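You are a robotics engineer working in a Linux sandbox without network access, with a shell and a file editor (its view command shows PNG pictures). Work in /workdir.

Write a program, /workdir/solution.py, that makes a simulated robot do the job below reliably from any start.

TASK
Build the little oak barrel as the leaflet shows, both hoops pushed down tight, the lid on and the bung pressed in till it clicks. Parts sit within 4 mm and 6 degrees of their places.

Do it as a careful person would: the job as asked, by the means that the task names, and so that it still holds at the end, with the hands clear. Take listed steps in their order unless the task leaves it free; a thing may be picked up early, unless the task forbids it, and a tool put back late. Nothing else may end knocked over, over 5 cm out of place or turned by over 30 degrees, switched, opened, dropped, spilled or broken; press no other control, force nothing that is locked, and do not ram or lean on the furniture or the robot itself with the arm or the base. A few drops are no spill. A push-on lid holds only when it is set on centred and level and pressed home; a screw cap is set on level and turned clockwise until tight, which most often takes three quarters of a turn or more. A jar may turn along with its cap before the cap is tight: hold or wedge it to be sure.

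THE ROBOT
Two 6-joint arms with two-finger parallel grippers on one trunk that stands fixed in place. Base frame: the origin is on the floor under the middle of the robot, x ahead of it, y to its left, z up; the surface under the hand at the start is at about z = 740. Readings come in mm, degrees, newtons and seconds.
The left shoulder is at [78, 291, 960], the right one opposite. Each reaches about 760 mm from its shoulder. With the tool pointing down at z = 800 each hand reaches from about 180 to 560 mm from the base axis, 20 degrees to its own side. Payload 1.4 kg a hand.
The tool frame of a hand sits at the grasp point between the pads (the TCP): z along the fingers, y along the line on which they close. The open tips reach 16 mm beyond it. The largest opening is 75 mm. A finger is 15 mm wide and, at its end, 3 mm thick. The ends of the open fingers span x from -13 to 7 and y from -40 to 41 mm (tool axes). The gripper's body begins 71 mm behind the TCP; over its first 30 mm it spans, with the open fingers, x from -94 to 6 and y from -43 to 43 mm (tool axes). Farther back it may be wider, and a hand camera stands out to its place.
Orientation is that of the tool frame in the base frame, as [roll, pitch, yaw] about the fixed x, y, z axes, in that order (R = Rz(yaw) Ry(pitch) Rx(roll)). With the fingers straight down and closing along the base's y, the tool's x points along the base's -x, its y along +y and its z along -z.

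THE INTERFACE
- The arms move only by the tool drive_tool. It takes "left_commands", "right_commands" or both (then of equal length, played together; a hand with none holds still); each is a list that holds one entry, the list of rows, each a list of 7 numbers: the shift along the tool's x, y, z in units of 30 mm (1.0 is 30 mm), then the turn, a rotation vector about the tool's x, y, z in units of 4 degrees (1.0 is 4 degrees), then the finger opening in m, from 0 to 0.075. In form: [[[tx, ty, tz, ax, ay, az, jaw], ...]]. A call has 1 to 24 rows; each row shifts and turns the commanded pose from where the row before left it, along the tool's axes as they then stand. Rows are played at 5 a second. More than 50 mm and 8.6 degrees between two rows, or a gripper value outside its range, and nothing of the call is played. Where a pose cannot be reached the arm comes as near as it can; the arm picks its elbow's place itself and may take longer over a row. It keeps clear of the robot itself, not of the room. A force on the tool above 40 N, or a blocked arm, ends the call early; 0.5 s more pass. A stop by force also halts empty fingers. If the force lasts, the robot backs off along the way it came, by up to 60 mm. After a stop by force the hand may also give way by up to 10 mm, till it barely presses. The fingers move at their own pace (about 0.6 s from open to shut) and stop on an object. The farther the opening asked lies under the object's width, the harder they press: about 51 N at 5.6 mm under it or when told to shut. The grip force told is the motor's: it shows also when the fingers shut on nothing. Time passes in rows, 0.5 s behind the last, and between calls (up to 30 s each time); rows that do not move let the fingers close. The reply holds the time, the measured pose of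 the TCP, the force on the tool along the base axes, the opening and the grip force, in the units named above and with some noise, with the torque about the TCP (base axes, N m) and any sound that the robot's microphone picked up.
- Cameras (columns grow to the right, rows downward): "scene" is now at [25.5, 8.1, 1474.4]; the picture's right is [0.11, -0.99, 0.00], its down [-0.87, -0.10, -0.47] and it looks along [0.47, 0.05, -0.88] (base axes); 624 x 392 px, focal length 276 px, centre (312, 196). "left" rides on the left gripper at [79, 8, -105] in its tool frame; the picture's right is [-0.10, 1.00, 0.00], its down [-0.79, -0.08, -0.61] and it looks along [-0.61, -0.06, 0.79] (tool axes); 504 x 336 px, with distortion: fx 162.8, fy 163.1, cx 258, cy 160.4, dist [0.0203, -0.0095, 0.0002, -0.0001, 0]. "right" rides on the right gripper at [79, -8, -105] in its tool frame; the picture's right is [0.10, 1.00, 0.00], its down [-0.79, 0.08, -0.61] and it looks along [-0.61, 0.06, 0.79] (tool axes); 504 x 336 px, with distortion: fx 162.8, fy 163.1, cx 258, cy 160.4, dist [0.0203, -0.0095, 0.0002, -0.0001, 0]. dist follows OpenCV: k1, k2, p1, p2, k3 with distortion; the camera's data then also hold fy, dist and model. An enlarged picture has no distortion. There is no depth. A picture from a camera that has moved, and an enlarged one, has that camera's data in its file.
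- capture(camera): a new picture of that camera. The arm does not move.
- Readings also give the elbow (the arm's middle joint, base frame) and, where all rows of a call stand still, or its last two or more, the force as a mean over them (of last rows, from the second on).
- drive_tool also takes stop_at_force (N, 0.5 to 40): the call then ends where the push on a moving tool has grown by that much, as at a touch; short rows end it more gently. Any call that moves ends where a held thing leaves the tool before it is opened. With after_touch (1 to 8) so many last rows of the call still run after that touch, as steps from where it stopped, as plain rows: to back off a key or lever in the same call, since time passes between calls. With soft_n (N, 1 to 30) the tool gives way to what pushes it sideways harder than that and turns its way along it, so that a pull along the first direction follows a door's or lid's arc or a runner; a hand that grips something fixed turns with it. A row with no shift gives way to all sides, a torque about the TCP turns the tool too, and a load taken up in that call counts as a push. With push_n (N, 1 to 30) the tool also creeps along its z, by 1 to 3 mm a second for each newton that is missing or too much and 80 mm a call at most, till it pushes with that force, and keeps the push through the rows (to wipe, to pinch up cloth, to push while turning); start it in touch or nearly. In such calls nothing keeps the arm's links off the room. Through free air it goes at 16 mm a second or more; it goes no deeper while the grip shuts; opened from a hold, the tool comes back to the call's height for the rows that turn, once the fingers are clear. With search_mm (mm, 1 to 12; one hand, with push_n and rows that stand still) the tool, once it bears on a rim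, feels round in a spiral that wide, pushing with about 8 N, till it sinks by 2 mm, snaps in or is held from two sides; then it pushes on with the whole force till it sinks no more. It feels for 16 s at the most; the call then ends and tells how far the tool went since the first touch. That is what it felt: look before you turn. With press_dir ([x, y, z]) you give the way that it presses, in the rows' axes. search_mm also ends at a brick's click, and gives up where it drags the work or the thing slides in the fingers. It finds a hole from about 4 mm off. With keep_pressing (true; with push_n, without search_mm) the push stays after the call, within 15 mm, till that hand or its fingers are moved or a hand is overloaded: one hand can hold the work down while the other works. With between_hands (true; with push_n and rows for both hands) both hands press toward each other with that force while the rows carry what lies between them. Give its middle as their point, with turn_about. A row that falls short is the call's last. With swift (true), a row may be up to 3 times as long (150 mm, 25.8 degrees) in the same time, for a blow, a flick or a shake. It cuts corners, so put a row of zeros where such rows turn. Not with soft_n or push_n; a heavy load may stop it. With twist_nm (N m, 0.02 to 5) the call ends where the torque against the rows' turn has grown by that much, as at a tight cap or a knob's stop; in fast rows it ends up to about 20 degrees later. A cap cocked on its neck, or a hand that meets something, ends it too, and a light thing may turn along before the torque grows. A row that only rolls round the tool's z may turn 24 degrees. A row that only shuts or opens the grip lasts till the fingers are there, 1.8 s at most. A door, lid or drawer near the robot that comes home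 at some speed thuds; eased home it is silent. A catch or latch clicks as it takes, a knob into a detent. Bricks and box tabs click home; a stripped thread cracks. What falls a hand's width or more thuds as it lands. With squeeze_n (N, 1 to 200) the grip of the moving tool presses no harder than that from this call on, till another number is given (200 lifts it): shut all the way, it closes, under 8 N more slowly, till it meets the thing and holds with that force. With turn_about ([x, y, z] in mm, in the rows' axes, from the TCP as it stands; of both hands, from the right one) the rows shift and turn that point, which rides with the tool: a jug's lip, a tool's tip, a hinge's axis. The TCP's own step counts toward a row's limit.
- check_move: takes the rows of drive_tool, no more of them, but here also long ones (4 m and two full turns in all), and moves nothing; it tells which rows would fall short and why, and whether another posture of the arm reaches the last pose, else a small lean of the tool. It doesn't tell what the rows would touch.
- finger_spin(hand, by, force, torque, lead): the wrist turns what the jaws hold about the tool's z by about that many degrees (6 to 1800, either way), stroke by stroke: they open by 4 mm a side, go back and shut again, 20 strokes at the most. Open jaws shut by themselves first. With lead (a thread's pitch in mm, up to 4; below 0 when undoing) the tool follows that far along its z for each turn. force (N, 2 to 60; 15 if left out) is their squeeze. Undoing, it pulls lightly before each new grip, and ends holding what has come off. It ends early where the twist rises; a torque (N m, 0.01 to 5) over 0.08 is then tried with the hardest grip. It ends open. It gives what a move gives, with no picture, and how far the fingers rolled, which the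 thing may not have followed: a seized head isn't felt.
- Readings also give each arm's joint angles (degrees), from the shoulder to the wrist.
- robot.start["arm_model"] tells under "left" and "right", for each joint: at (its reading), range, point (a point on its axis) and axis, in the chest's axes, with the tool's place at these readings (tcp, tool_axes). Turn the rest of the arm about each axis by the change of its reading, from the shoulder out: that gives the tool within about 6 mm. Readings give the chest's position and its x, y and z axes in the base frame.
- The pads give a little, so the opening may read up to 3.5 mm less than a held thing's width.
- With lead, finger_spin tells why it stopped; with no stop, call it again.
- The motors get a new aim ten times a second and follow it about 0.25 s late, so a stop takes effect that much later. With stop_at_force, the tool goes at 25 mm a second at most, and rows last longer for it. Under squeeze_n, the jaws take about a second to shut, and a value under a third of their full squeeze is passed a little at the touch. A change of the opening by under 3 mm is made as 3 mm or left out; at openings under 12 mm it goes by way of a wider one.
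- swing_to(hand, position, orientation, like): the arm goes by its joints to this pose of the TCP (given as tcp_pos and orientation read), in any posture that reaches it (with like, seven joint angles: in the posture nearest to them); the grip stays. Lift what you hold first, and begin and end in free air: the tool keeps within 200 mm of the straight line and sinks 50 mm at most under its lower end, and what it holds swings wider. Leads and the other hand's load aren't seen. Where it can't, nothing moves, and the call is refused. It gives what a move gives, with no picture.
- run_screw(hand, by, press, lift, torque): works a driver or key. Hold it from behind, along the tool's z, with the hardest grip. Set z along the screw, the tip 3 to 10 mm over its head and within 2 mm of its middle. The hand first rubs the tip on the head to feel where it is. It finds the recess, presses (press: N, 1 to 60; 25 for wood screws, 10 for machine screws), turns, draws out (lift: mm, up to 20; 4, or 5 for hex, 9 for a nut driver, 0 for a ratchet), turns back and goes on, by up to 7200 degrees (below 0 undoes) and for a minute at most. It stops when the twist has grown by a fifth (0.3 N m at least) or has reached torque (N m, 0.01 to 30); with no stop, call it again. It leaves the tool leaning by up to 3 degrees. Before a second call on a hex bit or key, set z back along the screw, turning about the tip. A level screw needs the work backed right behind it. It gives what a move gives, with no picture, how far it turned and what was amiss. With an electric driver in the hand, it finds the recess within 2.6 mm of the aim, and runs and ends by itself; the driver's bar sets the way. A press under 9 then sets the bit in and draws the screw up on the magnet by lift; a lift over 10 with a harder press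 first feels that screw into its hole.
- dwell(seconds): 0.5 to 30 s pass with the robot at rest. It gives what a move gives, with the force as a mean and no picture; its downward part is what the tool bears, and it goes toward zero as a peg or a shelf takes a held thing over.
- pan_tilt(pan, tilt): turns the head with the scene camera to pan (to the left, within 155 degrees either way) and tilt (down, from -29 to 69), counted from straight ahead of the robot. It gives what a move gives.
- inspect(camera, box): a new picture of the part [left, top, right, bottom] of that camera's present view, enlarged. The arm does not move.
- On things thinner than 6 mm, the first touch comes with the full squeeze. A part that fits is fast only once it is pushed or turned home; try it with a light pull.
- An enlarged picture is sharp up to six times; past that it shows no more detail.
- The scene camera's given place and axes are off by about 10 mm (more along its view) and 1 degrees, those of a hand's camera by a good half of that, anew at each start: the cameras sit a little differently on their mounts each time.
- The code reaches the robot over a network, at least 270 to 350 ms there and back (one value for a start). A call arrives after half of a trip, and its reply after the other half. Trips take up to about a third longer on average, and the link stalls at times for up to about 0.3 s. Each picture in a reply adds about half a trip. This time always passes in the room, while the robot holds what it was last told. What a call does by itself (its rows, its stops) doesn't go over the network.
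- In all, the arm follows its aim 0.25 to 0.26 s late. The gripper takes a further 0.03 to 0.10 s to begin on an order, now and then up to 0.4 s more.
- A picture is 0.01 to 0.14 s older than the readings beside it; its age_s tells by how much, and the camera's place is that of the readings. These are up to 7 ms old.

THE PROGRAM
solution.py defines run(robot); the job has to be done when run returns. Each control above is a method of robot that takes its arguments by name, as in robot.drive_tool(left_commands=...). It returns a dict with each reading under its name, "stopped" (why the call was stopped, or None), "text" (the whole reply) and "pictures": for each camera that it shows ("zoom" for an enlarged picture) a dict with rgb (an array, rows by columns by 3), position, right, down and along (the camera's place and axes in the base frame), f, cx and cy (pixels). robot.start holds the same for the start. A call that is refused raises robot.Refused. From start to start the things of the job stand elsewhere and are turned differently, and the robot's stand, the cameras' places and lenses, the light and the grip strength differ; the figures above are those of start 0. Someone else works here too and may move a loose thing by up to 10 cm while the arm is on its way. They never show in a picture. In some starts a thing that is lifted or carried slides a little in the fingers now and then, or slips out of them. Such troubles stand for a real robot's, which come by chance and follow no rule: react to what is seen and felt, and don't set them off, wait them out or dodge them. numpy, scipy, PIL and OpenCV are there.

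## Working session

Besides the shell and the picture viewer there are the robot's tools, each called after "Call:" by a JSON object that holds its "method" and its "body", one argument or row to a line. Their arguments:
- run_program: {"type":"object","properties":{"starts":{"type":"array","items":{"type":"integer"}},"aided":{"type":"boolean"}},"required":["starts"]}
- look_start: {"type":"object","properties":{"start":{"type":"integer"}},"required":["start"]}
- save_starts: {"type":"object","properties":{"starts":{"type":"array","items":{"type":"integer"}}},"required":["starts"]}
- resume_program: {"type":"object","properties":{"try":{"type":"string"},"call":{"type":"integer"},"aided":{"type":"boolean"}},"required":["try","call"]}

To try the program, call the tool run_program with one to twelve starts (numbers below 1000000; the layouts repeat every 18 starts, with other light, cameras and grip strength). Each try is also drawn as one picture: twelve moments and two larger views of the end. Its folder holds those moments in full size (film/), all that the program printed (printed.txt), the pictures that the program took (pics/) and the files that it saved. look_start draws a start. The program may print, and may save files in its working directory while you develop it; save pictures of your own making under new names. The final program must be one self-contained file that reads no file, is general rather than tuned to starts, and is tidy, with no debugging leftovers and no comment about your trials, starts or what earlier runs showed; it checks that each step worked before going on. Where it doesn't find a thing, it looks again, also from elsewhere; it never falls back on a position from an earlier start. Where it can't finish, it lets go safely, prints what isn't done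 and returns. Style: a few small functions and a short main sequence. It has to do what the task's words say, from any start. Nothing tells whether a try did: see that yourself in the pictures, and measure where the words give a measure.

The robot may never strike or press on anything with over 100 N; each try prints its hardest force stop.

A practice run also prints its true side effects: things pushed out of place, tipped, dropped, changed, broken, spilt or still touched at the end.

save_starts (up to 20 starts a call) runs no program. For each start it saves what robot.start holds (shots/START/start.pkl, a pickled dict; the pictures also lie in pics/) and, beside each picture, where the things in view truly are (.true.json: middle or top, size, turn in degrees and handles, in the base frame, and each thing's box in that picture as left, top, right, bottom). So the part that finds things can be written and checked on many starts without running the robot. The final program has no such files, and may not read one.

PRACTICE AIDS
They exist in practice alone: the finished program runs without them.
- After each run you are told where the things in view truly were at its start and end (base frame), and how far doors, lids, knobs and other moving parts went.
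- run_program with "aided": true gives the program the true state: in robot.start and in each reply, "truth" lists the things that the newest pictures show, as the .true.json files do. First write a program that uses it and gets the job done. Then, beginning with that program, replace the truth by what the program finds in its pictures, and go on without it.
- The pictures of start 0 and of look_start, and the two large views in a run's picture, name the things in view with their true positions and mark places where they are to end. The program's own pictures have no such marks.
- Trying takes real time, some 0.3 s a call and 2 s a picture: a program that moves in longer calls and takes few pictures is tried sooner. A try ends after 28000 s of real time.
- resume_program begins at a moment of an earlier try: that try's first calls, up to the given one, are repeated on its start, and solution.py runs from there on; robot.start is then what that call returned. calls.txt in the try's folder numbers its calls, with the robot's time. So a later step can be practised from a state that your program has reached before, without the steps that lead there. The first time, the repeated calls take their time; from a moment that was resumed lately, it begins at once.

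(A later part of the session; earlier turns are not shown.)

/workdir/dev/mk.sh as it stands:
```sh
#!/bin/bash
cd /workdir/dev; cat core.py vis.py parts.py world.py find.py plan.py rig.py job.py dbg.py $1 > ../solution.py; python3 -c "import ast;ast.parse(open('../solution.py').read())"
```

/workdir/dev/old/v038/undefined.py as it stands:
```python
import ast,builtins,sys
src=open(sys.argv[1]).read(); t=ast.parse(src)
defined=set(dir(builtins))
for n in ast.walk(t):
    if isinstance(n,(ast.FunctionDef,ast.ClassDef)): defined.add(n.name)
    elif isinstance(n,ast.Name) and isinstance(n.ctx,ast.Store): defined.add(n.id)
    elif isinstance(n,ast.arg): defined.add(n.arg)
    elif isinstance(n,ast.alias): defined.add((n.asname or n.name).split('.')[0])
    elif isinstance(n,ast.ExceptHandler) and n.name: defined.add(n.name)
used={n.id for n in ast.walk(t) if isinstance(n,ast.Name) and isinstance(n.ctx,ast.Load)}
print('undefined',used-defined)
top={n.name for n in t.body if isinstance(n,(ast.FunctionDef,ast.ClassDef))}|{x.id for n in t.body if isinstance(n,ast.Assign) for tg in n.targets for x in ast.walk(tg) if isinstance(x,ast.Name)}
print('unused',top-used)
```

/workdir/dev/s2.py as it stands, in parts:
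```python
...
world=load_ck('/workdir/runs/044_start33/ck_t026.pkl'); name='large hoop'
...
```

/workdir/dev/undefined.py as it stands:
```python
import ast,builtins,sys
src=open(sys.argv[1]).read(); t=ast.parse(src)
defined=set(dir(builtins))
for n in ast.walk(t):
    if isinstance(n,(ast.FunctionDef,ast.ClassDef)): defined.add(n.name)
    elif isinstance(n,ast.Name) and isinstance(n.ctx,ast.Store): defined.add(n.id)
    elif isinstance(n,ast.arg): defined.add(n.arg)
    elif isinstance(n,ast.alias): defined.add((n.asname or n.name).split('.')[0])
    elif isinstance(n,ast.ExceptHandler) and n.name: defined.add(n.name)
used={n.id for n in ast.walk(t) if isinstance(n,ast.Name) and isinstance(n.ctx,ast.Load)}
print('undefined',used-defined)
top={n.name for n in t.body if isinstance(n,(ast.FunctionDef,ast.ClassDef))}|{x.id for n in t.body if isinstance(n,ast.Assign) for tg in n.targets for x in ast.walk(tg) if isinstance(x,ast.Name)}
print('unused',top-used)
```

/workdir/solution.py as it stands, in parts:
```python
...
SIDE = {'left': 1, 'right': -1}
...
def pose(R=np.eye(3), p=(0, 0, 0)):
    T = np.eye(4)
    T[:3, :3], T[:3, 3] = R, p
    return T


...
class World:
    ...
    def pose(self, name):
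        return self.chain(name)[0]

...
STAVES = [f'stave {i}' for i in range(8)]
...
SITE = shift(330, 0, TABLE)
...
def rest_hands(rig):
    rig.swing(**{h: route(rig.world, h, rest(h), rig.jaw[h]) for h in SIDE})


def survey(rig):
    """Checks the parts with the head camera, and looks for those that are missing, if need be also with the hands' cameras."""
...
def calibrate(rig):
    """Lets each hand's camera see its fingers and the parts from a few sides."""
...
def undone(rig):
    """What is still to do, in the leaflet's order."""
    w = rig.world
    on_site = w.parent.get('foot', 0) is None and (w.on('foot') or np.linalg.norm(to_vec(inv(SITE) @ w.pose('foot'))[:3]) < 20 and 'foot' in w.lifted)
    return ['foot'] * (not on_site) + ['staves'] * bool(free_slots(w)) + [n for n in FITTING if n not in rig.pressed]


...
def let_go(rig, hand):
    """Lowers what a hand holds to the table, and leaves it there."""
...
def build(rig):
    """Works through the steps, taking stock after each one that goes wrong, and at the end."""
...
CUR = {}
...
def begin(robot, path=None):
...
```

Call:
{"method": "resume_program", "body": {
  "try": "048_start54",
  "call": 336
}}

```text
start 54: the program ran to its end; ended at 650 s after 47 calls; force stops 0; side effects: none; picture: runs/051_start54/film.png
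truly, at the start (base frame, mm): barrel foot middle [521.0, 122.0, 752.0], turned 107.0 degrees; oak stave middle [401.0, -5.0, 751.0], turned -153.0 degrees; oak stave middle [416.0, -94.0, 751.0], turned -151.0 degrees; oak stave middle [432.0, -176.0, 751.0], turned -178.0 degrees; oak stave middle [344.0, -257.0, 751.0], turned 152.0 degrees; oak stave middle [378.0, 261.0, 751.0], turned -160.0 degrees; oak stave middle [381.0, 339.0, 751.0], turned -146.0 degrees; oak stave middle [393.0, 419.0, 751.0], turned 120.0 degrees; oak stave middle [417.0, 540.0, 751.0], turned 150.0 degrees; large hoop middle [560.0, 312.0, 748.0], turned 173.0 degrees; small hoop middle [626.0, 507.0, 748.0], turned 6.0 degrees; barrel lid middle [570.0, -55.0, 755.0], turned 2.0 degrees; cork bung middle [462.0, -398.0, 755.0], turned 97.0 degrees; folded teal t-shirt middle [453.0, -631.0, 771.0], turned -89.0 degrees; folded teal t-shirt middle [444.0, -628.0, 750.0], turned -91.0 degrees
truly, at the end (base frame, mm): barrel foot middle [322.0, 1.0, 752.0], turned 113.0 degrees; oak stave middle [374.0, -20.0, 824.0], turned -22.0 degrees; oak stave middle [271.0, -21.0, 824.0], turned -157.0 degrees; oak stave middle [344.0, -51.0, 824.0], turned -67.0 degrees; oak stave middle [301.0, -51.0, 824.0], turned -112.0 degrees; oak stave middle [373.0, 23.0, 824.0], turned 23.0 degrees; oak stave middle [342.0, 53.0, 824.0], turned 68.0 degrees; oak stave middle [300.0, 52.0, 824.0], turned 113.0 degrees; oak stave middle [270.0, 21.0, 824.0], turned 158.0 degrees; large hoop middle [560.0, 312.0, 748.0], turned 173.0 degrees; small hoop middle [626.0, 507.0, 748.0], turned 6.0 degrees; barrel lid middle [570.0, -55.0, 755.0], turned 2.0 degrees; cork bung middle [462.0, -398.0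, 755.0], turned 97.0 degrees; folded teal t-shirt middle [453.0, -631.0, 771.0], turned -89.0 degrees; folded teal t-shirt middle [444.0, -628.0, 750.0], turned -91.0 degrees
/workdir/runs/048_start54/ck_t336.pkl
['large hoop', 'small hoop', 'lid', 'bung']
```

```bash
cd /workdir; cat dev/drops.py dev/chaos.py; for f in runs/0{2,3,4}*/log.txt; do grep -q CHAOS $f && continue; awk -v f=$(basename $(dirname $f)) '/^> (take|hand_over|insert|put_down|place|press)/{st=$0} /left the tool/ && /!!/ {print f, "|", st, "|", substr($0,1,60); want=1} want && /^< find/ {print "      ", substr($0,1,130); want=0}' $f; done | cut -c1-170
```

```text
import sys,glob,re
for d in sorted(glob.glob(f'/workdir/runs/{sys.argv[1]}_start*')):
    if len(sys.argv)>2 and d.split('start')[1] not in sys.argv[2:]: continue
    print('##',d.split('/')[-1]); last='';on=False
    for l in open(d+'/log.txt'):
        l=re.sub(r'\s+',' ',l).strip()
        if l.startswith('> ') and not l.startswith('> survey'): last=l
        if 'left the tool' in l and l.startswith('!!') or 'CHAOS drop' in l: print('  ',last[:34],'|',l.replace('the held thing left the tool','LEFT')[:90]); on=True
        elif l.startswith('TROUBLE') and 'left the tool' not in l: print('     ',l[:90]); on=True
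        elif on and (l.startswith('< find') or l.startswith('> put_aside') or 'out of reach' in l): print('     ',l[:120])

SEED, RATE = 2, 3 / 7500


def run(robot):
    rig = begin(robot)
    CUR['keep'] = 'all'
    CUR['rng'] = np.random.default_rng(int(abs(sum(robot.start['left_tcp_pos'])) * 10) + SEED)
    CUR['chaos'] = lambda rig, name: RATE
    try:
        survey(rig)
        calibrate(rig)
        build(rig)
    except Exception as trouble:
        print(f'Stopped: {trouble}')
    for hand in SIDE:
        let_go(rig, hand)
    rest_hands(rig)
    print('Not done: ' + ', '.join(undone(rig)) if undone(rig) else 'The barrel is built.')
024_start3 | > hand_over stave 5 -1 |    !! [192] heard: thud / stopped in row 15 (left hand): the
       < find scene stave 5 0.71 None [368.7 106.9 751.2] x [-0. -0.  1.] z [-0.5  0.9  0. ]
025_start4 | > hand_over stave 6 -1 |    !! [159] stopped in row 8 (right hand): the held thing le
       < find scene stave 6 0.97 None [ 336.8 -245.1  751.2] x [0. 0. 1.] z [-1.   0.1  0. ]
025_start4 | > take large hoop 21.9 left [43. 41. 24.] |    !! [342] stopped in row 6 (left hand): the held thing lef
       < find scene large hoop 0.93 None [544.4 143.2 739.9] x [ 1.  0. -0.] z [0. 0. 1.]
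034_start19 | > hand_over stave 2 |    !! [126] stopped in row 3 (left hand): the held thing lef
       < find scene stave 2 0.99 None [283.8 246.  751.3] x [-0. -0.  1.] z [-1.   0.1  0. ]
034_start24 | > put_down foot [330.   0. 740.] |    !! [42] stopped in row 5 (left hand): the held thing left
       < find scene foot 0.59 None [377.9   1.2 740. ] x [ 0.9  0.4 -0. ] z [ 0. -0.  1.]
034_start24 | > take large hoop 22.0 left [59.  3. 24.] |    !! [343] stopped in row 6 (left hand): the held thing lef
       < find scene large hoop 0.93 None [486.1 154.7 739.9] x [ 1.  0. -0.] z [0. 0. 1.]
034_start26 | > hand_over stave 1 |    !! [225] stopped in row 9 (right hand): the held thing le
       < find scene stave 1 0.98 None [ 410.9 -261.4  751.2] x [0. 0. 1.] z [-1.  -0.3  0. ]
034_start27 | > take stave 2 21.0 left [9. 0. 1.] |    !! [140] stopped in row 5 (left hand): the held thing lef
       < find scene stave 2 0.98 None [272.4 292.2 751.2] x [ 0. -0.  1.] z [-1.  -0.2 -0. ]
034_start28 | > hand_over stave 6 |    !! [224] heard: thud / stopped in row 15 (left hand): the
       < find scene stave 6 0.96 None [274.4 163.9 751. ] x [ 0.  0. -1.] z [ 0.4 -0.9 -0. ]
044_start32 | > hand_over stave 5 |    !! [166] stopped in row 10 (right hand): the held thing l
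       < find scene stave 5 0.91 None [ 278.5 -250.4  751. ] x [-0.  0. -1.] z [ 0.9  0.4 -0. ]
044_start35 | > take stave 1 |    !! [25] stopped in row 5 (right hand): the held thing lef
       < find scene stave 1 0.98 None [ 383.1 -115.9  751.2] x [0. 0. 1.] z [-1.  0.  0.]
044_start35 | > take stave 5 |    !! [184] stopped in row 4 (right hand): the held thing le
       < find scene stave 5 0.97 None [ 405.5 -270.7  751.2] x [0. 0. 1.] z [-1.  -0.1  0. ]
044_start35 | > hand_over stave 6 |    !! [240] heard: thud / stopped in row 11 (left hand): the
       < find scene stave 6 0.93 None [367.2 261.7 751. ] x [-0. -0. -1.] z [ 0.8 -0.6 -0. ]
044_start36 | > take large hoop |    !! [354] stopped in row 9 (left hand): the held thing lef
       < find scene large hoop 0.82 None [367.7 449.  739.9] x [ 1.  0. -0.] z [0. 0. 1.]
044_start37 | > take stave 0 |    !! [266] stopped in row 6 (left hand): the held thing lef
       < find scene stave 0 0.55 NOT FOUND
044_start38 | > take stave 2 |    !! [164] stopped in row 6 (right hand): the held thing le
       < find scene stave 2 0.75 None [ 366.4 -198.4  751. ] x [-0. -0. -1.] z [ 1.   0.1 -0. ]
044_start38 | > take stave 7 |    !! [322] stopped in row 5 (right hand): the held thing le
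       < find scene stave 7 0.98 None [ 348.7 -446.9  751.1] x [ 0. -0.  1.] z [-1.  0.  0.]
048_start42 | > put_down foot [330.   0. 740.] |    !! [45] stopped in row 5 (left hand): the held thing left
       < find scene foot 0.82 None [346.5  -9.1 739.9] x [ 0.9  0.4 -0. ] z [ 0. -0.  1.]
048_start42 | > take small hoop |    !! [383] heard: thud / stopped in row 11 (left hand): the
       < find scene small hoop 0.85 None [381.9 297.1 739.8] x [ 1. -0. -0.] z [0. 0. 1.]
048_start47 | > hand_over stave 2 |    !! [336] stopped in row 5 (right hand): the held thing le
       < find scene stave 2 0.97 None [ 281.9 -362.1  751.1] x [ 0. -0.  1.] z [-1.  -0.2 -0. ]
048_start47 | > hand_over stave 2 |    !! [358] stopped in row 10 (right hand): the held thing l
       < find scene stave 2 0.98 None [ 363.5 -219.   751.2] x [0. 0. 1.] z [-0.3 -1.   0. ]
048_start52 | > hand_over stave 2 |    !! [81] stopped in row 10 (left hand): the held thing lef
       < find scene stave 2 0.99 None [295.2 187.1 751.3] x [-0. -0.  1.] z [-0.8  0.6  0. ]
048_start52 | > take stave 7 |    !! [307] stopped in row 4 (left hand): the held thing lef
       < find scene stave 7 0.97 None [331.7 521.7 751.2] x [0. 0. 1.] z [-1.   0.1 -0. ]
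048_start52 | > take large hoop |    !! [395] stopped in row 6 (left hand): the held thing lef
       < find scene large hoop 0.88 None [476.1 224.6 739.9] x [ 1. -0. -0.] z [0. 0. 1.]
048_start54 | > hand_over stave 1 |    !! [336] heard: thud / stopped in row 5 (right hand): the
       < find scene stave 1 0.55 NOT FOUND
```

```bash
cd /workdir/dev; cat > chaos.py <<'E'

SEED = 5
_take = take


def take(rig, name, *a, **kw):
    CUR['armed'] = (name, None) if CUR['rng'].random() < (.5 if name in STAVES else .7) and CUR.setdefault('count', {}).get(name, 0) < 1 else None
    return _take(rig, name, *a, **kw)


def rate(rig, name):
    if not CUR.get('armed') or CUR['armed'][0] != name:
        return 0
    hand = rig.world.parent[name]
    if CUR['armed'][1] is None:
        CUR['armed'] = (name, hand)
        CUR['count'][name] = 1
    high = rig.world.pose(name)[2, 3] > 790
    near = name not in STAVES and name != 'foot' and np.linalg.norm((rig.world.pose(name) - SITE)[:2, 3]) < 40
    return (1 / 220 if high else 1 / 600) if CUR['armed'][1] == hand and not near else 0


def run(robot):
    rig = begin(robot)
    CUR['keep'] = 'all'
    CUR['rng'] = np.random.default_rng(int(abs(sum(robot.start['left_tcp_pos'])) * 10) + SEED)
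    CUR['chaos'] = rate
    try:
        survey(rig)
        calibrate(rig)
        build(rig)
    except Exception as trouble:
        print(f'Stopped: {trouble}')
    for hand in SIDE:
        let_go(rig, hand)
    rest_hands(rig)
    print('Not done: ' + ', '.join(undone(rig)) if undone(rig) else 'The barrel is built.')
E
./mk.sh chaos.py && python3 undefined.py ../solution.py && echo built
```

```text
undefined set()
unused {'run'}
built
```

Call:
{"method": "run_program", "body": {
  "starts": [1000,1001,1002,1003,1004,1006,1007,1008,1009,1010,1011,1013]
}}

```text
start 1000: the program ran to its end; ended at 1037 s after 603 calls; force stops 0; side effects: none; picture: runs/052_start1000/film.png
truly, at the start (base frame, mm): barrel foot middle [453.0, 156.0, 752.0], turned -108.0 degrees; oak stave middle [283.0, 11.0, 751.0], turned -169.0 degrees; oak stave middle [293.0, -87.0, 751.0], turned -152.0 degrees; oak stave middle [268.0, -178.0, 751.0], turned -166.0 degrees; oak stave middle [292.0, -304.0, 751.0], turned 150.0 degrees; oak stave middle [277.0, 241.0, 751.0], turned -158.0 degrees; oak stave middle [261.0, 339.0, 751.0], turned -136.0 degrees; oak stave middle [275.0, 423.0, 751.0], turned 122.0 degrees; oak stave middle [259.0, 515.0, 751.0], turned 172.0 degrees; large hoop middle [493.0, 313.0, 748.0], turned -180.0 degrees; small hoop middle [464.0, 490.0, 748.0], turned 175.0 degrees; barrel lid middle [455.0, -18.0, 755.0], turned -95.0 degrees; cork bung middle [407.0, -190.0, 755.0], turned 13.0 degrees; barrel leaflet middle [688.0, 95.0, 873.0], turned -89.0 degrees
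truly, at the end (base frame, mm): barrel foot middle [324.0, 3.0, 752.0], turned -111.0 degrees; oak stave middle [373.0, -16.0, 824.0], turned -21.0 degrees; oak stave middle [305.0, -46.0, 824.0], turned -111.0 degrees; oak stave middle [345.0, -45.0, 824.0], turned -66.0 degrees; oak stave middle [276.0, -18.0, 824.0], turned -156.0 degrees; oak stave middle [372.0, 24.0, 824.0], turned 24.0 degrees; oak stave middle [343.0, 52.0, 824.0], turned 69.0 degrees; oak stave middle [303.0, 51.0, 824.0], turned 114.0 degrees; oak stave middle [275.0, 22.0, 824.0], turned 159.0 degrees; large hoop middle [324.0, 3.0, 865.0], turned 68.0 degrees; small hoop middle [324.0, 3.0, 889.0], turned 76.0 degrees; barrel lid middle [455.0, -17.0, 755.0], turned -95.0 degrees; cork bung middle [407.0, -190.0, 755.0], turned 13.0 degrees; folded teal t-shirt middle [353.0, -631.0, 771.0], turned -89.0 degrees; folded teal t-shirt middle [345.0, -627.0, 750.0], turned -91.0 degrees
Trying again: CHAOS the held thing left the tool
Trying again: CHAOS the held thing left the tool
Trying again: CHAOS the held thing left the tool
Trying again: CHAOS the held thing left the tool
Trying again: CHAOS the held thing left the tool
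Trying again: the lid is out of reach
Trying again: the lid is out of reach
Trying again: the lid is out of reach
Trying again: the lid is out of reach
Trying again: the lid is out of reach
Trying again: the lid is out of reach
Trying again: the lid is out of reach
Not done: lid, bung

start 1001: the program ran to its end; ended at 1230 s after 686 calls; force stops 0; side effects: none; picture: runs/052_start1001/film.png
truly, at the start (base frame, mm): barrel foot middle [291.0, 53.0, 752.0], turned -92.0 degrees; oak stave middle [246.0, -75.0, 751.0], turned -144.0 degrees; oak stave middle [318.0, -183.0, 751.0], turned -148.0 degrees; oak stave middle [295.0, -274.0, 751.0], turned -179.0 degrees; oak stave middle [328.0, -393.0, 751.0], turned 136.0 degrees; oak stave middle [258.0, 158.0, 751.0], turned -151.0 degrees; oak stave middle [268.0, 227.0, 751.0], turned -148.0 degrees; oak stave middle [334.0, 317.0, 751.0], turned 120.0 degrees; oak stave middle [315.0, 400.0, 751.0], turned 166.0 degrees; large hoop middle [453.0, 175.0, 748.0], turned 99.0 degrees; small hoop middle [537.0, 475.0, 748.0], turned -142.0 degrees; barrel lid middle [448.0, -52.0, 755.0], turned 54.0 degrees; cork bung middle [481.0, -234.0, 755.0], turned 142.0 degrees; barrel leaflet middle [645.0, 112.0, 873.0], turned -90.0 degrees
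truly, at the end (base frame, mm): barrel foot middle [326.0, 1.0, 752.0], turned -112.0 degrees; oak stave middle [346.0, -47.0, 824.0], turned -67.0 degrees; oak stave middle [375.0, -19.0, 824.0], turned -22.0 degrees; oak stave middle [306.0, -48.0, 824.0], turned -112.0 degrees; oak stave middle [277.0, -19.0, 824.0], turned -157.0 degrees; oak stave middle [374.0, 22.0, 824.0], turned 23.0 degrees; oak stave middle [346.0, 50.0, 824.0], turned 68.0 degrees; oak stave middle [305.0, 50.0, 824.0], turned 113.0 degrees; oak stave middle [277.0, 21.0, 824.0], turned 158.0 degrees; large hoop middle [326.0, 1.0, 865.0], turned 162.0 degrees; small hoop middle [326.0, 1.0, 890.0], turned 148.0 degrees; barrel lid middle [327.0, 1.0, 912.0], turned 68.0 degrees; cork bung middle [327.0, 1.0, 917.0], turned 132.0 degrees; barrel leaflet middle [645.0, 112.0, 873.0], turned -90.0 degrees; folded teal t-shirt middle [353.0, -731.0, 771.0], turned -89.0 degrees; folded teal t-shirt middle [344.0, -728.0, 750.0], turned -91.0 degrees
Trying again: CHAOS the held thing left the tool
Trying again: the stave is not where it was
Trying again: CHAOS the held thing left the tool
Trying again: CHAOS the held thing left the tool
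Trying again: CHAOS the held thing left the tool
Trying again: stopped in row 7 (left hand): the held thing left the tool; the commanded pose is now the measured one
Trying again: CHAOS the held thing left the tool
Trying again: CHAOS the held thing left the tool
Trying again: CHAOS the held thing left the tool
The barrel is built.

start 1002: the program ran to its end; ended at 485 s after 296 calls; force stops 0; side effects: none; picture: runs/052_start1002/film.png
truly, at the start (base frame, mm): barrel foot middle [475.0, 63.0, 752.0], turned -125.0 degrees; oak stave middle [259.0, -68.0, 751.0], turned -156.0 degrees; oak stave middle [277.0, -148.0, 751.0], turned -152.0 degrees; oak stave middle [248.0, -218.0, 751.0], turned -176.0 degrees; oak stave middle [284.0, -357.0, 751.0], turned 129.0 degrees; oak stave middle [275.0, 156.0, 751.0], turned -164.0 degrees; oak stave middle [263.0, 289.0, 751.0], turned -158.0 degrees; oak stave middle [275.0, 373.0, 751.0], turned 122.0 degrees; oak stave middle [314.0, 466.0, 751.0], turned 161.0 degrees; large hoop middle [460.0, 259.0, 748.0], turned -162.0 degrees; small hoop middle [527.0, 431.0, 748.0], turned 7.0 degrees; barrel lid middle [465.0, -109.0, 755.0], turned -26.0 degrees; cork bung middle [437.0, -291.0, 755.0], turned -15.0 degrees; barrel leaflet middle [699.0, 84.0, 873.0], turned -95.0 degrees
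truly, at the end (base frame, mm): barrel foot middle [325.0, -13.0, 752.0], turned -113.0 degrees; oak stave middle [436.0, -224.0, 751.0], turned -91.0 degrees; oak stave middle [377.0, -34.0, 824.0], turned -23.0 degrees; oak stave middle [322.0, -131.0, 751.0], turned -49.0 degrees; oak stave middle [284.0, -357.0, 751.0], turned 129.0 degrees; oak stave middle [376.0, 9.0, 824.0], turned 23.0 degrees; oak stave middle [346.0, 38.0, 824.0], turned 68.0 degrees; oak stave middle [275.0, 373.0, 751.0], turned 122.0 degrees; oak stave middle [314.0, 466.0, 751.0], turned 161.0 degrees; large hoop middle [460.0, 259.0, 748.0], turned -162.0 degrees; small hoop middle [527.0, 431.0, 748.0], turned 7.0 degrees; barrel lid middle [465.0, -109.0, 755.0], turned -26.0 degrees; cork bung middle [437.0, -291.0, 755.0], turned -15.0 degrees; folded teal t-shirt middle [353.0, -681.0, 771.0], turned -89.0 degrees; folded teal t-shirt middle [345.0, -677.0, 750.0], turned -91.0 degrees
Trying again: the stave is not where it was
Trying again: CHAOS the held thing left the tool
Trying again: CHAOS the held thing left the tool
Trying again: something is in the way of the right hand
Trying again: something is in the way of the right hand
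Trying again: something is in the way of the right hand
Trying again: something is in the way of the right hand
Trying again: something is in the way of the right hand
Trying again: something is in the way of the right hand
Not done: staves, large hoop, small hoop, lid, bung

start 1003: the program ran to its end; ended at 725 s after 397 calls; force stops 0; side effects: none; picture: runs/052_start1003/film.png
truly, at the start (base frame, mm): barrel foot middle [471.0, 76.0, 752.0], turned -42.0 degrees; oak stave middle [343.0, -66.0, 751.0], turned -149.0 degrees; oak stave middle [329.0, -143.0, 751.0], turned -153.0 degrees; oak stave middle [299.0, -237.0, 751.0], turned -172.0 degrees; oak stave middle [313.0, -340.0, 751.0], turned 136.0 degrees; oak stave middle [308.0, 208.0, 751.0], turned -154.0 degrees; oak stave middle [304.0, 280.0, 751.0], turned -149.0 degrees; oak stave middle [341.0, 369.0, 751.0], turned 117.0 degrees; oak stave middle [390.0, 493.0, 751.0], turned -173.0 degrees; large hoop middle [508.0, 255.0, 748.0], turned 179.0 degrees; small hoop middle [625.0, 418.0, 748.0], turned -10.0 degrees; barrel lid middle [485.0, -173.0, 755.0], turned -176.0 degrees; cork bung middle [487.0, -317.0, 755.0], turned 178.0 degrees
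truly, at the end (base frame, mm): barrel foot middle [327.0, 4.0, 752.0], turned -22.0 degrees; oak stave middle [379.0, -17.0, 824.0], turned -22.0 degrees; oak stave middle [382.0, -170.0, 758.0], turned -134.0 degrees; oak stave middle [299.0, -237.0, 751.0], turned -172.0 degrees; oak stave middle [313.0, -340.0, 751.0], turned 136.0 degrees; oak stave middle [311.0, 540.0, 751.0], turned 54.0 degrees; oak stave middle [378.0, 26.0, 824.0], turned 24.0 degrees; oak stave middle [347.0, 55.0, 824.0], turned 69.0 degrees; oak stave middle [390.0, 493.0, 751.0], turned -173.0 degrees; large hoop middle [508.0, 255.0, 748.0], turned 179.0 degrees; small hoop middle [625.0, 418.0, 748.0], turned -10.0 degrees; barrel lid middle [487.0, -177.0, 755.0], turned -173.0 degrees; cork bung middle [487.0, -317.0, 755.0], turned 178.0 degrees; folded teal t-shirt middle [403.0, -681.0, 771.0], turned -89.0 degrees; folded teal t-shirt middle [394.0, -678.0, 750.0], turned -91.0 degrees
Trying again: CHAOS the held thing left the tool
Trying again: CHAOS the held thing left the tool
Trying again: CHAOS the held thing left the tool
Trying again: CHAOS the held thing left the tool
Trying again: CHAOS the held thing left the tool
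Trying again: the stave is not where it was
Trying again: the stave is not where it was
Trying again: the stave is not where it was
Trying again: the stave is not where it was
Trying again: the stave is not where it was
Trying again: the stave is not where it was
Trying again: the stave is not where it was
Not done: staves, large hoop, small hoop, lid, bung

start 1004: the program ran to its end; ended at 1154 s after 656 calls; force stops 0; side effects: ab small was dropped, not set down; ab stave7 was dropped, not set down; ab wide was dropped, not set down; ab stave4 was dropped, not set down; picture: runs/052_start1004/film.png
truly, at the start (base frame, mm): barrel foot middle [351.0, -32.0, 752.0], turned -12.0 degrees; oak stave middle [277.0, -167.0, 751.0], turned -159.0 degrees; oak stave middle [278.0, -250.0, 751.0], turned -156.0 degrees; oak stave middle [270.0, -326.0, 751.0], turned -178.0 degrees; oak stave middle [298.0, -458.0, 751.0], turned 159.0 degrees; oak stave middle [275.0, 112.0, 751.0], turned -154.0 degrees; oak stave middle [259.0, 187.0, 751.0], turned -147.0 degrees; oak stave middle [264.0, 275.0, 751.0], turned 120.0 degrees; oak stave middle [255.0, 354.0, 751.0], turned 154.0 degrees; large hoop middle [481.0, 192.0, 748.0], turned -8.0 degrees; small hoop middle [483.0, 366.0, 748.0], turned 162.0 degrees; barrel lid middle [472.0, -328.0, 755.0], turned 106.0 degrees; cork bung middle [514.0, -155.0, 755.0], turned -55.0 degrees; barrel leaflet middle [694.0, 8.0, 873.0], turned -94.0 degrees
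truly, at the end (base frame, mm): barrel foot middle [318.0, -10.0, 752.0], turned -23.0 degrees; oak stave middle [367.0, -31.0, 824.0], turned -23.0 degrees; oak stave middle [338.0, -59.0, 824.0], turned -68.0 degrees; oak stave middle [298.0, -59.0, 824.0], turned -113.0 degrees; oak stave middle [269.0, -30.0, 824.0], turned -158.0 degrees; oak stave middle [270.0, 10.0, 824.0], turned 157.0 degrees; oak stave middle [367.0, 10.0, 824.0], turned 22.0 degrees; oak stave middle [339.0, 38.0, 824.0], turned 67.0 degrees; oak stave middle [298.0, 38.0, 824.0], turned 112.0 degrees; large hoop middle [318.0, -10.0, 865.0], turned 92.0 degrees; small hoop middle [318.0, -10.0, 890.0], turned 18.0 degrees; barrel lid middle [320.0, -10.0, 912.0], turned 158.0 degrees; cork bung middle [320.0, -10.0, 917.0], turned -167.0 degrees
Trying again: CHAOS the held thing left the tool
Trying again: CHAOS the held thing left the tool
Trying again: CHAOS the held thing left the tool
Trying again: the large hoop is not where it was
Trying again: CHAOS the held thing left the tool
Trying again: CHAOS the held thing left the tool
Trying again: CHAOS the held thing left the tool
The barrel is built.

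start 1006: the program ran to its end; ended at 1384 s after 813 calls; force stops 0; side effects: none; picture: runs/052_start1006/film.png
truly, at the start (base frame, mm): barrel foot middle [456.0, -64.0, 752.0], turned -99.0 degrees; oak stave middle [275.0, 69.0, 751.0], turned -118.0 degrees; oak stave middle [281.0, -121.0, 751.0], turned -174.0 degrees; oak stave middle [252.0, -234.0, 751.0], turned -172.0 degrees; oak stave middle [263.0, -309.0, 751.0], turned 155.0 degrees; oak stave middle [257.0, 191.0, 751.0], turned -159.0 degrees; oak stave middle [266.0, 302.0, 751.0], turned -151.0 degrees; oak stave middle [275.0, 373.0, 751.0], turned 122.0 degrees; oak stave middle [335.0, 510.0, 751.0], turned 160.0 degrees; large hoop middle [460.0, 216.0, 748.0], turned 161.0 degrees; small hoop middle [541.0, 484.0, 748.0], turned 24.0 degrees; barrel lid middle [454.0, -238.0, 755.0], turned 68.0 degrees; cork bung middle [296.0, -391.0, 755.0], turned -96.0 degrees; barrel leaflet middle [664.0, 4.0, 873.0], turned -93.0 degrees
truly, at the end (base frame, mm): barrel foot middle [320.0, 0.0, 752.0], turned -112.0 degrees; oak stave middle [340.0, -48.0, 824.0], turned -67.0 degrees; oak stave middle [369.0, -20.0, 824.0], turned -22.0 degrees; oak stave middle [300.0, -49.0, 824.0], turned -112.0 degrees; oak stave middle [271.0, -20.0, 824.0], turned -157.0 degrees; oak stave middle [368.0, 21.0, 824.0], turned 23.0 degrees; oak stave middle [340.0, 49.0, 824.0], turned 68.0 degrees; oak stave middle [299.0, 49.0, 824.0], turned 113.0 degrees; oak stave middle [271.0, 20.0, 824.0], turned 158.0 degrees; large hoop middle [320.0, 0.0, 866.0], turned -174.0 degrees; small hoop middle [319.0, 1.0, 891.0], turned -72.0 degrees; barrel lid middle [321.0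, 0.0, 912.0], turned 114.0 degrees; cork bung middle [321.0, 0.0, 917.0], turned 114.0 degrees; folded teal t-shirt middle [353.0, -681.0, 771.0], turned -89.0 degrees; folded teal t-shirt middle [344.0, -678.0, 750.0], turned -91.0 degrees
Trying again: CHAOS the held thing left the tool
Trying again: the stave is not where it was
Trying again: stopped in row 10 (left hand): the held thing left the tool; the commanded pose is now the measured one
Trying again: stopped in row 4 (right hand): the held thing left the tool; the commanded pose is now the measured one
Trying again: stopped in row 4 (right hand): the held thing left the tool; the commanded pose is now the measured one
Trying again: stopped in row 4 (right hand): the held thing left the tool; the commanded pose is now the measured one
Trying again: CHAOS the held thing left the tool
Trying again: CHAOS the held thing left the tool
Trying again: CHAOS the held thing left the tool
Trying again: CHAOS the held thing left the tool
Trying again: the small hoop is not tight
Trying again: CHAOS the held thing left the tool
The barrel is built.

start 1007: the program ran to its end; ended at 999 s after 568 calls; force stops 0; side effects: none; picture: runs/052_start1007/film.png
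truly, at the start (base frame, mm): barrel foot middle [506.0, 11.0, 752.0], turned -95.0 degrees; oak stave middle [369.0, -121.0, 751.0], turned -156.0 degrees; oak stave middle [381.0, -202.0, 751.0], turned -152.0 degrees; oak stave middle [391.0, -280.0, 751.0], turned -171.0 degrees; oak stave middle [467.0, -391.0, 751.0], turned 123.0 degrees; oak stave middle [383.0, 136.0, 751.0], turned -161.0 degrees; oak stave middle [361.0, 242.0, 751.0], turned -152.0 degrees; oak stave middle [381.0, 315.0, 751.0], turned 120.0 degrees; oak stave middle [378.0, 409.0, 751.0], turned 175.0 degrees; large hoop middle [560.0, 216.0, 748.0], turned -174.0 degrees; small hoop middle [569.0, 429.0, 748.0], turned -117.0 degrees; barrel lid middle [549.0, -152.0, 755.0], turned 66.0 degrees; cork bung middle [619.0, -322.0, 755.0], turned 6.0 degrees; barrel leaflet middle [749.0, 72.0, 873.0], turned -90.0 degrees
truly, at the end (base frame, mm): barrel foot middle [317.0, -6.0, 752.0], turned -113.0 degrees; oak stave middle [269.0, -26.0, 824.0], turned -158.0 degrees; oak stave middle [366.0, -26.0, 824.0], turned -23.0 degrees; oak stave middle [338.0, -55.0, 824.0], turned -68.0 degrees; oak stave middle [297.0, -55.0, 824.0], turned -113.0 degrees; oak stave middle [366.0, 14.0, 824.0], turned 22.0 degrees; oak stave middle [338.0, 42.0, 824.0], turned 67.0 degrees; oak stave middle [297.0, 43.0, 824.0], turned 112.0 degrees; oak stave middle [269.0, 14.0, 824.0], turned 157.0 degrees; large hoop middle [318.0, -6.0, 865.0], turned 134.0 degrees; small hoop middle [318.0, -6.0, 890.0], turned -155.0 degrees; barrel lid middle [319.0, -6.0, 912.0], turned 113.0 degrees; cork bung middle [319.0, -5.0, 917.0], turned 138.0 degrees
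Trying again: CHAOS the held thing left the tool
Trying again: CHAOS the held thing left the tool
Trying again: CHAOS the held thing left the tool
Trying again: CHAOS the held thing left the tool
The barrel is built.

start 1008: the program ran to its end; ended at 177 s after 106 calls; force stops 0; side effects: none; picture: runs/052_start1008/film.png
truly, at the start (base frame, mm): barrel foot middle [521.0, 122.0, 752.0], turned 107.0 degrees; oak stave middle [401.0, -5.0, 751.0], turned -153.0 degrees; oak stave middle [416.0, -94.0, 751.0], turned -151.0 degrees; oak stave middle [432.0, -176.0, 751.0], turned -178.0 degrees; oak stave middle [344.0, -257.0, 751.0], turned 152.0 degrees; oak stave middle [378.0, 261.0, 751.0], turned -160.0 degrees; oak stave middle [381.0, 339.0, 751.0], turned -146.0 degrees; oak stave middle [393.0, 419.0, 751.0], turned 120.0 degrees; oak stave middle [417.0, 540.0, 751.0], turned 150.0 degrees; large hoop middle [560.0, 312.0, 748.0], turned 173.0 degrees; small hoop middle [626.0, 507.0, 748.0], turned 6.0 degrees; barrel lid middle [570.0, -55.0, 755.0], turned 2.0 degrees; cork bung middle [462.0, -398.0, 755.0], turned 97.0 degrees
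truly, at the end (base frame, mm): barrel foot middle [521.0, 122.0, 752.0], turned 107.0 degrees; oak stave middle [524.0, -216.0, 751.0], turned 147.0 degrees; oak stave middle [418.0, -92.0, 751.0], turned -179.0 degrees; oak stave middle [384.0, -176.0, 751.0], turned 94.0 degrees; oak stave middle [344.0, -257.0, 751.0], turned 152.0 degrees; oak stave middle [378.0, 261.0, 751.0], turned -160.0 degrees; oak stave middle [381.0, 339.0, 751.0], turned -146.0 degrees; oak stave middle [393.0, 419.0, 751.0], turned 120.0 degrees; oak stave middle [417.0, 540.0, 751.0], turned 150.0 degrees; large hoop middle [560.0, 312.0, 748.0], turned 173.0 degrees; small hoop middle [626.0, 507.0, 748.0], turned 6.0 degrees; barrel lid middle [570.0, -55.0, 755.0], turned 2.0 degrees; cork bung middle [462.0, -398.0, 755.0], turned 97.0 degrees; folded teal t-shirt middle [453.0, -631.0, 771.0], turned -89.0 degrees; folded teal t-shirt middle [444.0, -628.0, 750.0], turned -91.0 degrees
Trying again: CHAOS the held thing left the tool
Trying again: CHAOS the held thing left the tool
Trying again: the foot is not where it was
Trying again: the left hand cannot reach [533. 191. 877.]
Trying again: the left hand cannot reach [533. 191. 877.]
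Trying again: the left hand cannot reach [533. 191. 877.]
Trying again: the left hand cannot reach [533. 191. 877.]
Trying again: the left hand cannot reach [533. 191. 877.]
Trying again: the left hand cannot reach [533. 191. 877.]
Not done: foot, staves, large hoop, small hoop, lid, bung

start 1009: the program ran to its end; ended at 506 s after 277 calls; force stops 0; side effects: none; picture: runs/052_start1009/film.png
truly, at the start (base frame, mm): barrel foot middle [377.0, -24.0, 752.0], turned -180.0 degrees; oak stave middle [284.0, -167.0, 751.0], turned -154.0 degrees; oak stave middle [243.0, -242.0, 751.0], turned -152.0 degrees; oak stave middle [249.0, -320.0, 751.0], turned -173.0 degrees; oak stave middle [319.0, -450.0, 751.0], turned 169.0 degrees; oak stave middle [291.0, 106.0, 751.0], turned -151.0 degrees; oak stave middle [267.0, 181.0, 751.0], turned -145.0 degrees; oak stave middle [278.0, 265.0, 751.0], turned 119.0 degrees; oak stave middle [282.0, 379.0, 751.0], turned 160.0 degrees; large hoop middle [476.0, 134.0, 748.0], turned 177.0 degrees; small hoop middle [485.0, 294.0, 748.0], turned 168.0 degrees; barrel lid middle [458.0, -229.0, 755.0], turned -79.0 degrees; cork bung middle [567.0, -275.0, 755.0], turned 42.0 degrees
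truly, at the end (base frame, mm): barrel foot middle [323.0, 1.0, 752.0], turned -157.0 degrees; oak stave middle [375.0, -19.0, 824.0], turned -21.0 degrees; oak stave middle [354.0, -107.0, 758.0], turned 100.0 degrees; oak stave middle [249.0, -320.0, 751.0], turned -173.0 degrees; oak stave middle [319.0, -450.0, 751.0], turned 169.0 degrees; oak stave middle [471.0, 417.0, 751.0], turned -86.0 degrees; oak stave middle [374.0, 23.0, 824.0], turned 24.0 degrees; oak stave middle [344.0, 52.0, 824.0], turned 68.0 degrees; oak stave middle [282.0, 379.0, 751.0], turned 160.0 degrees; large hoop middle [476.0, 134.0, 748.0], turned 177.0 degrees; small hoop middle [485.0, 294.0, 748.0], turned 168.0 degrees; barrel lid middle [458.0, -229.0, 755.0], turned -79.0 degrees; cork bung middle [567.0, -275.0, 755.0], turned 42.0 degrees
Trying again: CHAOS the held thing left the tool
Trying again: CHAOS the held thing left the tool
Trying again: the stave is not where it was
Trying again: the stave is not where it was
Trying again: the stave is not where it was
Trying again: the stave is not where it was
Trying again: the stave is not where it was
Trying again: the stave is not where it was
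Not done: staves, large hoop, small hoop, lid, bung

start 1010: the program ran to its end; ended at 1232 s after 703 calls; force stops 0; side effects: none; picture: runs/052_start1010/film.png
truly, at the start (base frame, mm): barrel foot middle [478.0, -69.0, 752.0], turned -120.0 degrees; oak stave middle [376.0, -207.0, 751.0], turned -147.0 degrees; oak stave middle [374.0, -282.0, 751.0], turned -150.0 degrees; oak stave middle [354.0, -374.0, 751.0], turned 175.0 degrees; oak stave middle [350.0, -458.0, 751.0], turned 151.0 degrees; oak stave middle [332.0, 64.0, 751.0], turned -156.0 degrees; oak stave middle [303.0, 136.0, 751.0], turned -150.0 degrees; oak stave middle [329.0, 216.0, 751.0], turned 115.0 degrees; oak stave middle [336.0, 354.0, 751.0], turned -177.0 degrees; large hoop middle [507.0, 101.0, 748.0], turned 175.0 degrees; small hoop middle [579.0, 368.0, 748.0], turned 29.0 degrees; barrel lid middle [559.0, -344.0, 755.0], turned -119.0 degrees; cork bung middle [296.0, -546.0, 755.0], turned 109.0 degrees
truly, at the end (base frame, mm): barrel foot middle [326.0, -4.0, 752.0], turned -113.0 degrees; oak stave middle [375.0, -24.0, 824.0], turned -23.0 degrees; oak stave middle [346.0, -53.0, 824.0], turned -68.0 degrees; oak stave middle [306.0, -52.0, 824.0], turned -113.0 degrees; oak stave middle [277.0, -24.0, 824.0], turned -158.0 degrees; oak stave middle [306.0, 45.0, 824.0], turned 112.0 degrees; oak stave middle [375.0, 16.0, 824.0], turned 22.0 degrees; oak stave middle [347.0, 45.0, 824.0], turned 67.0 degrees; oak stave middle [278.0, 17.0, 824.0], turned 157.0 degrees; large hoop middle [326.0, -4.0, 865.0], turned -161.0 degrees; small hoop middle [326.0, -4.0, 890.0], turned -55.0 degrees; barrel lid middle [327.0, -4.0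, 912.0], turned -69.0 degrees; cork bung middle [327.0, -4.0, 917.0], turned -119.0 degrees
Trying again: CHAOS the held thing left the tool
Trying again: CHAOS the held thing left the tool
Trying again: stopped in row 14 (right hand): the held thing left the tool; the commanded pose is now the measured one
Trying again: stopped in row 3 (right hand): the held thing left the tool; the commanded pose is now the measured one
Trying again: stopped in row 5 (left hand): the held thing left the tool; the commanded pose is now the measured one
Trying again: CHAOS the held thing left the tool
Trying again: CHAOS the held thing left the tool
Trying again: CHAOS the held thing left the tool
The barrel is built.

start 1011: the program ran to its end; ended at 1383 s after 782 calls; force stops 0; side effects: none; picture: runs/052_start1011/film.png
truly, at the start (base frame, mm): barrel foot middle [320.0, 93.0, 752.0], turned 86.0 degrees; oak stave middle [315.0, -59.0, 751.0], turned -148.0 degrees; oak stave middle [273.0, -153.0, 751.0], turned -151.0 degrees; oak stave middle [279.0, -235.0, 751.0], turned -170.0 degrees; oak stave middle [400.0, -355.0, 751.0], turned 152.0 degrees; oak stave middle [248.0, 211.0, 751.0], turned -144.0 degrees; oak stave middle [259.0, 297.0, 751.0], turned -141.0 degrees; oak stave middle [272.0, 377.0, 751.0], turned 122.0 degrees; oak stave middle [310.0, 480.0, 751.0], turned 147.0 degrees; large hoop middle [494.0, 151.0, 748.0], turned -172.0 degrees; small hoop middle [480.0, 362.0, 748.0], turned 10.0 degrees; barrel lid middle [516.0, -87.0, 755.0], turned 89.0 degrees; cork bung middle [426.0, -123.0, 755.0], turned 174.0 degrees; barrel leaflet middle [696.0, 105.0, 873.0], turned -94.0 degrees
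truly, at the end (base frame, mm): barrel foot middle [324.0, 2.0, 752.0], turned 68.0 degrees; oak stave middle [345.0, -46.0, 824.0], turned -67.0 degrees; oak stave middle [373.0, -17.0, 824.0], turned -22.0 degrees; oak stave middle [305.0, -47.0, 824.0], turned -112.0 degrees; oak stave middle [276.0, -18.0, 824.0], turned -157.0 degrees; oak stave middle [373.0, 23.0, 824.0], turned 23.0 degrees; oak stave middle [344.0, 51.0, 824.0], turned 68.0 degrees; oak stave middle [304.0, 51.0, 824.0], turned 113.0 degrees; oak stave middle [275.0, 22.0, 824.0], turned 158.0 degrees; large hoop middle [324.0, 2.0, 866.0], turned -140.0 degrees; small hoop middle [324.0, 2.0, 890.0], turned -99.0 degrees; barrel lid middle [326.0, 2.0, 912.0], turned 113.0 degrees; cork bung middle [392.0, -104.0, 755.0], turned 86.0 degrees; folded teal t-shirt middle [353.0, -681.0, 771.0], turned -89.0 degrees; folded teal t-shirt middle [344.0, -678.0, 750.0], turned -91.0 degrees
Trying again: CHAOS the held thing left the tool
Trying again: CHAOS the held thing left the tool
Trying again: CHAOS the held thing left the tool
Trying again: CHAOS the held thing left the tool
Trying again: CHAOS the held thing left the tool
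Trying again: CHAOS the held thing left the tool
Trying again: CHAOS the held thing left the tool
Trying again: the bung is not where it was
Trying again: the bung has not clicked
Trying again: the bung has not clicked
Trying again: the bung has not clicked
Trying again: the bung has not clicked
Trying again: the bung has not clicked
Trying again: the bung has not clicked
Not done: bung

start 1013: the program ran to its end; ended at 977 s after 574 calls; force stops 0; side effects: none; picture: runs/052_start1013/film.png
truly, at the start (base frame, mm): barrel foot middle [449.0, -87.0, 752.0], turned -178.0 degrees; oak stave middle [375.0, -206.0, 751.0], turned -157.0 degrees; oak stave middle [342.0, -286.0, 751.0], turned -158.0 degrees; oak stave middle [332.0, -367.0, 751.0], turned -176.0 degrees; oak stave middle [422.0, -506.0, 751.0], turned 161.0 degrees; oak stave middle [390.0, 37.0, 751.0], turned -150.0 degrees; oak stave middle [312.0, 126.0, 751.0], turned -157.0 degrees; oak stave middle [320.0, 218.0, 751.0], turned 130.0 degrees; oak stave middle [337.0, 331.0, 751.0], turned 168.0 degrees; large hoop middle [516.0, 152.0, 748.0], turned 173.0 degrees; small hoop middle [530.0, 337.0, 748.0], turned -92.0 degrees; barrel lid middle [530.0, -255.0, 755.0], turned -86.0 degrees; cork bung middle [486.0, -419.0, 755.0], turned -123.0 degrees
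truly, at the end (base frame, mm): barrel foot middle [330.0, -1.0, 752.0], turned 158.0 degrees; oak stave middle [379.0, -20.0, 824.0], turned -22.0 degrees; oak stave middle [351.0, -49.0, 824.0], turned -67.0 degrees; oak stave middle [311.0, -50.0, 824.0], turned -112.0 degrees; oak stave middle [282.0, -22.0, 824.0], turned -157.0 degrees; oak stave middle [281.0, 18.0, 824.0], turned 158.0 degrees; oak stave middle [378.0, 20.0, 824.0], turned 23.0 degrees; oak stave middle [349.0, 48.0, 824.0], turned 68.0 degrees; oak stave middle [309.0, 47.0, 824.0], turned 113.0 degrees; large hoop middle [330.0, -1.0, 865.0], turned -165.0 degrees; small hoop middle [330.0, -1.0, 890.0], turned 170.0 degrees; barrel lid middle [331.0, 0.0, 912.0], turned -22.0 degrees; cork bung middle [331.0, 0.0, 917.0], turned -85.0 degrees
Trying again: CHAOS the held thing left the tool
Trying again: CHAOS the held thing left the tool
Trying again: the bung is not where it was
The barrel is built.
```

```bash
cd /workdir; python3 dev/drops.py 052 1004 1000 1002 1008 1011 | cut -c1-150 | awk '!(/TROUBLE/ && ++c[$3$4$5$6$7]>3)'
```

```text
## 052_start1000
   > take lid | !! [26] CHAOS drop of lid row 0/6 at [445.7, -41.3, 816.8]
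      < find scene lid 0.92 None [461.6 -22.7 740.1] x [0.1 1. 0. ] z [-0. -0. 1.]
      > put_aside stave 0
      > put_aside stave 1
   > put_down stave 1 [ 540. -280. 75 | !! [68] CHAOS drop of stave 1 row 8/16 at [469.4, -160.7, 844.2]
      < find scene stave 0 0.99 None [ 415.5 -121.4 751.3] x [-0. 0. 1.] z [-1. -0. -0.]
      < find scene stave 1 0.98 None [ 460.5 -250.2 751.2] x [ 0. -0. 1.] z [-0.6 -0.8 -0. ]
   > hand_over stave 4 | !! [178] CHAOS drop of stave 4 row 3/16 at [302.1, 275.7, 864.7]
      < find scene stave 4 0.98 None [304.4 334.9 751.2] x [ 0. -0. 1.] z [-1. -0.2 -0. ]
   > hand_over stave 2 | !! [235] CHAOS drop of stave 2 row 2/15 at [285.2, -160.8, 871.1]
      < find scene stave 2 0.98 None [ 285. -193.6 751.2] x [0. 0. 1.] z [-1. 0.1 0. ]
   > hand_over stave 7 | !! [360] CHAOS drop of stave 7 row 0/16 at [310.6, 459.0, 851.8]
      < find scene stave 7 0.91 None [268.2 518.6 751.2] x [-0. 0. 1.] z [-1. -0.1 0. ]
      TROUBLE [542] the lid is out of reach
      TROUBLE [552] the lid is out of reach
      TROUBLE [562] the lid is out of reach
## 052_start1002
      TROUBLE [23] the stave is not where it was
      > put_aside stave 3
   > put_down foot [330. 0. 740.] | !! [64] CHAOS drop of foot row 2/4 at [349.8, 38.0, 784.5]
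      < find scene foot 0.82 None [326.9 -8.4 739.9] x [ 0.9 0.4 -0. ] z [ 0. -0. 1.]
   > hand_over stave 7 | !! [191] CHAOS drop of stave 7 row 11/15 at [323.1, -148.0, 958.3]
      < find scene stave 7 0.83 None [ 324.1 -126.6 751. ] x [ 0. -0. -1.] z [ 1. 0.2 -0. ]
      TROUBLE [210] something is in the way of the right hand
      TROUBLE [227] something is in the way of the right hand
      TROUBLE [244] something is in the way of the right hand
## 052_start1004
   > hand_over stave 7 | !! [201] CHAOS drop of stave 7 row 10/14 at [321.1, 134.4, 952.9]
      < find scene stave 7 0.98 None [291.9 129.4 751.3] x [-0. -0. 1.] z [-0.1 -1. -0. ]
   > hand_over stave 2 | !! [293] CHAOS drop of stave 2 row 13/15 at [321.4, 133.8, 952.0]
      < find scene stave 2 0.78 None [364. 148.8 760.3] x [0.9 0.2 0.4] z [-0.2 1. -0. ]
   > take stave 6 | !! [348] CHAOS drop of stave 6 row 3/6 at [298.0, -455.5, 827.8]
      < find scene stave 6 0.98 None [ 311.8 -451.1 751.2] x [ 0. -0. 1.] z [-1. -0.1 -0. ]
      < find left camera large hoop 0.92 None [424.5 237.6 740.1] x [1. 0. 0.] z [-0. 0. 1.]
      TROUBLE [400] the large hoop is not where it was
   > take large hoop | !! [421] CHAOS drop of large hoop row 10/24 at [307.4, 326.2, 959.6]
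      < find scene large hoop 0.83 None [320.3 264.2 739.9] x [ 1. -0. -0.] z [0. 0. 1.]
   > take small hoop | !! [512] CHAOS drop of small hoop row 6/24 at [371.7, 331.7, 922.7]
      < find scene small hoop 0.80 None [395.8 392. 739.9] x [ 1. 0. -0.] z [0. 0. 1.]
   > take lid | !! [577] CHAOS drop of lid row 1/18 at [359.5, -338.4, 921.3]
      < find scene lid 0.87 None [ 461.3 -325.4 740. ] x [ 0.2 -1. -0. ] z [ 0. -0. 1.]
## 052_start1008
   > put_down stave 0 [ 520. -280. 75 | !! [29] CHAOS drop of stave 0 row 0/9 at [460.4, -91.9, 825.1]
      < find scene stave 0 0.98 None [397.7 -8.2 751.2] x [0. 0. 1.] z [-1. 0. 0.]
      > put_aside stave 1
   > put_down stave 1 [ 520. -280. 75 | !! [53] CHAOS drop of stave 1 row 0/7 at [476.3, -175.3, 818.2]
      < find scene stave 1 0.98 None [413. -94.1 751.2] x [0. 0. 1.] z [-1. -0. 0.]
      < find scene stave 3 0.98 None [ 348.6 -149.6 751.2] x [0. 0. 1.] z [-1. 0.1 0. ]
      > put_aside stave 0
      > put_aside stave 3
      < find left camera foot 0.55 NOT FOUND
      TROUBLE [105] the foot is not where it was
      TROUBLE in recover [105] the left hand cannot reach [533. 191. 877.]
      TROUBLE in recover [105] the left hand cannot reach [533. 191. 877.]
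      TROUBLE in recover [105] the left hand cannot reach [533. 191. 877.]
## 052_start1011
   > take foot | !! [44] CHAOS drop of foot row 1/6 at [364.4, 134.3, 816.2]
      < find scene foot 0.79 None [327.5 91.4 739.9] x [ 0.8 0.6 -0. ] z [0. 0. 1.]
   > take stave 2 | !! [152] CHAOS drop of stave 2 row 2/6 at [257.0, 296.4, 829.1]
      < find scene stave 2 0.81 None [268.8 297.8 751.3] x [ 0. -0. 1.] z [-1. -0.1 -0. ]
   > hand_over stave 4 | !! [345] CHAOS drop of stave 4 row 0/15 at [397.9, -307.5, 857.5]
      < find scene stave 4 0.97 None [ 402.9 -361.8 751.2] x [0. 0. 1.] z [-1. 0.1 0. ]
   > take large hoop | !! [402] CHAOS drop of large hoop row 1/24 at [494.4, 238.3, 880.3]
      < find scene large hoop 0.90 None [490.9 161.9 739.9] x [ 1. -0. -0.] z [0. 0. 1.]
   > take small hoop | !! [466] CHAOS drop of small hoop row 1/24 at [464.5, 345.4, 871.3]
      < find scene small hoop 0.90 None [475.5 367.5 739.9] x [ 1. 0. -0.] z [0. 0. 1.]
      !! [519] left hand out of reach, approached as far as the arm can: row 6 (row 6: the arm would meet the other arm; short
      !! [520] left hand out of reach, approached as far as the arm can: row 1 (row 1: the arm would meet the other arm; short
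   > take lid | !! [557] CHAOS drop of lid row 0/6 at [512.1, -114.0, 816.0]
      < find scene lid 0.86 None [522.2 -91.7 740. ] x [-0. -1. -0.] z [-0. -0. 1.]
   > take bung | !! [612] CHAOS drop of bung row 1/24 at [334.0, -245.7, 970.2]
      < find scene bung 0.93 None [ 249.2 -154.9 740. ] x [ 1. 0. -0.] z [ 0. -0. 1.]
      < find right camera bung 0.86 None [ 253.1 -158.1 770. ] x [ 1. -0. 0.] z [ 0. -0. -1.]
      TROUBLE [628] the bung is not where it was
      TROUBLE [686] the bung has not clicked
      TROUBLE [705] the bung has not clicked
      TROUBLE [724] the bung has not clicked
```

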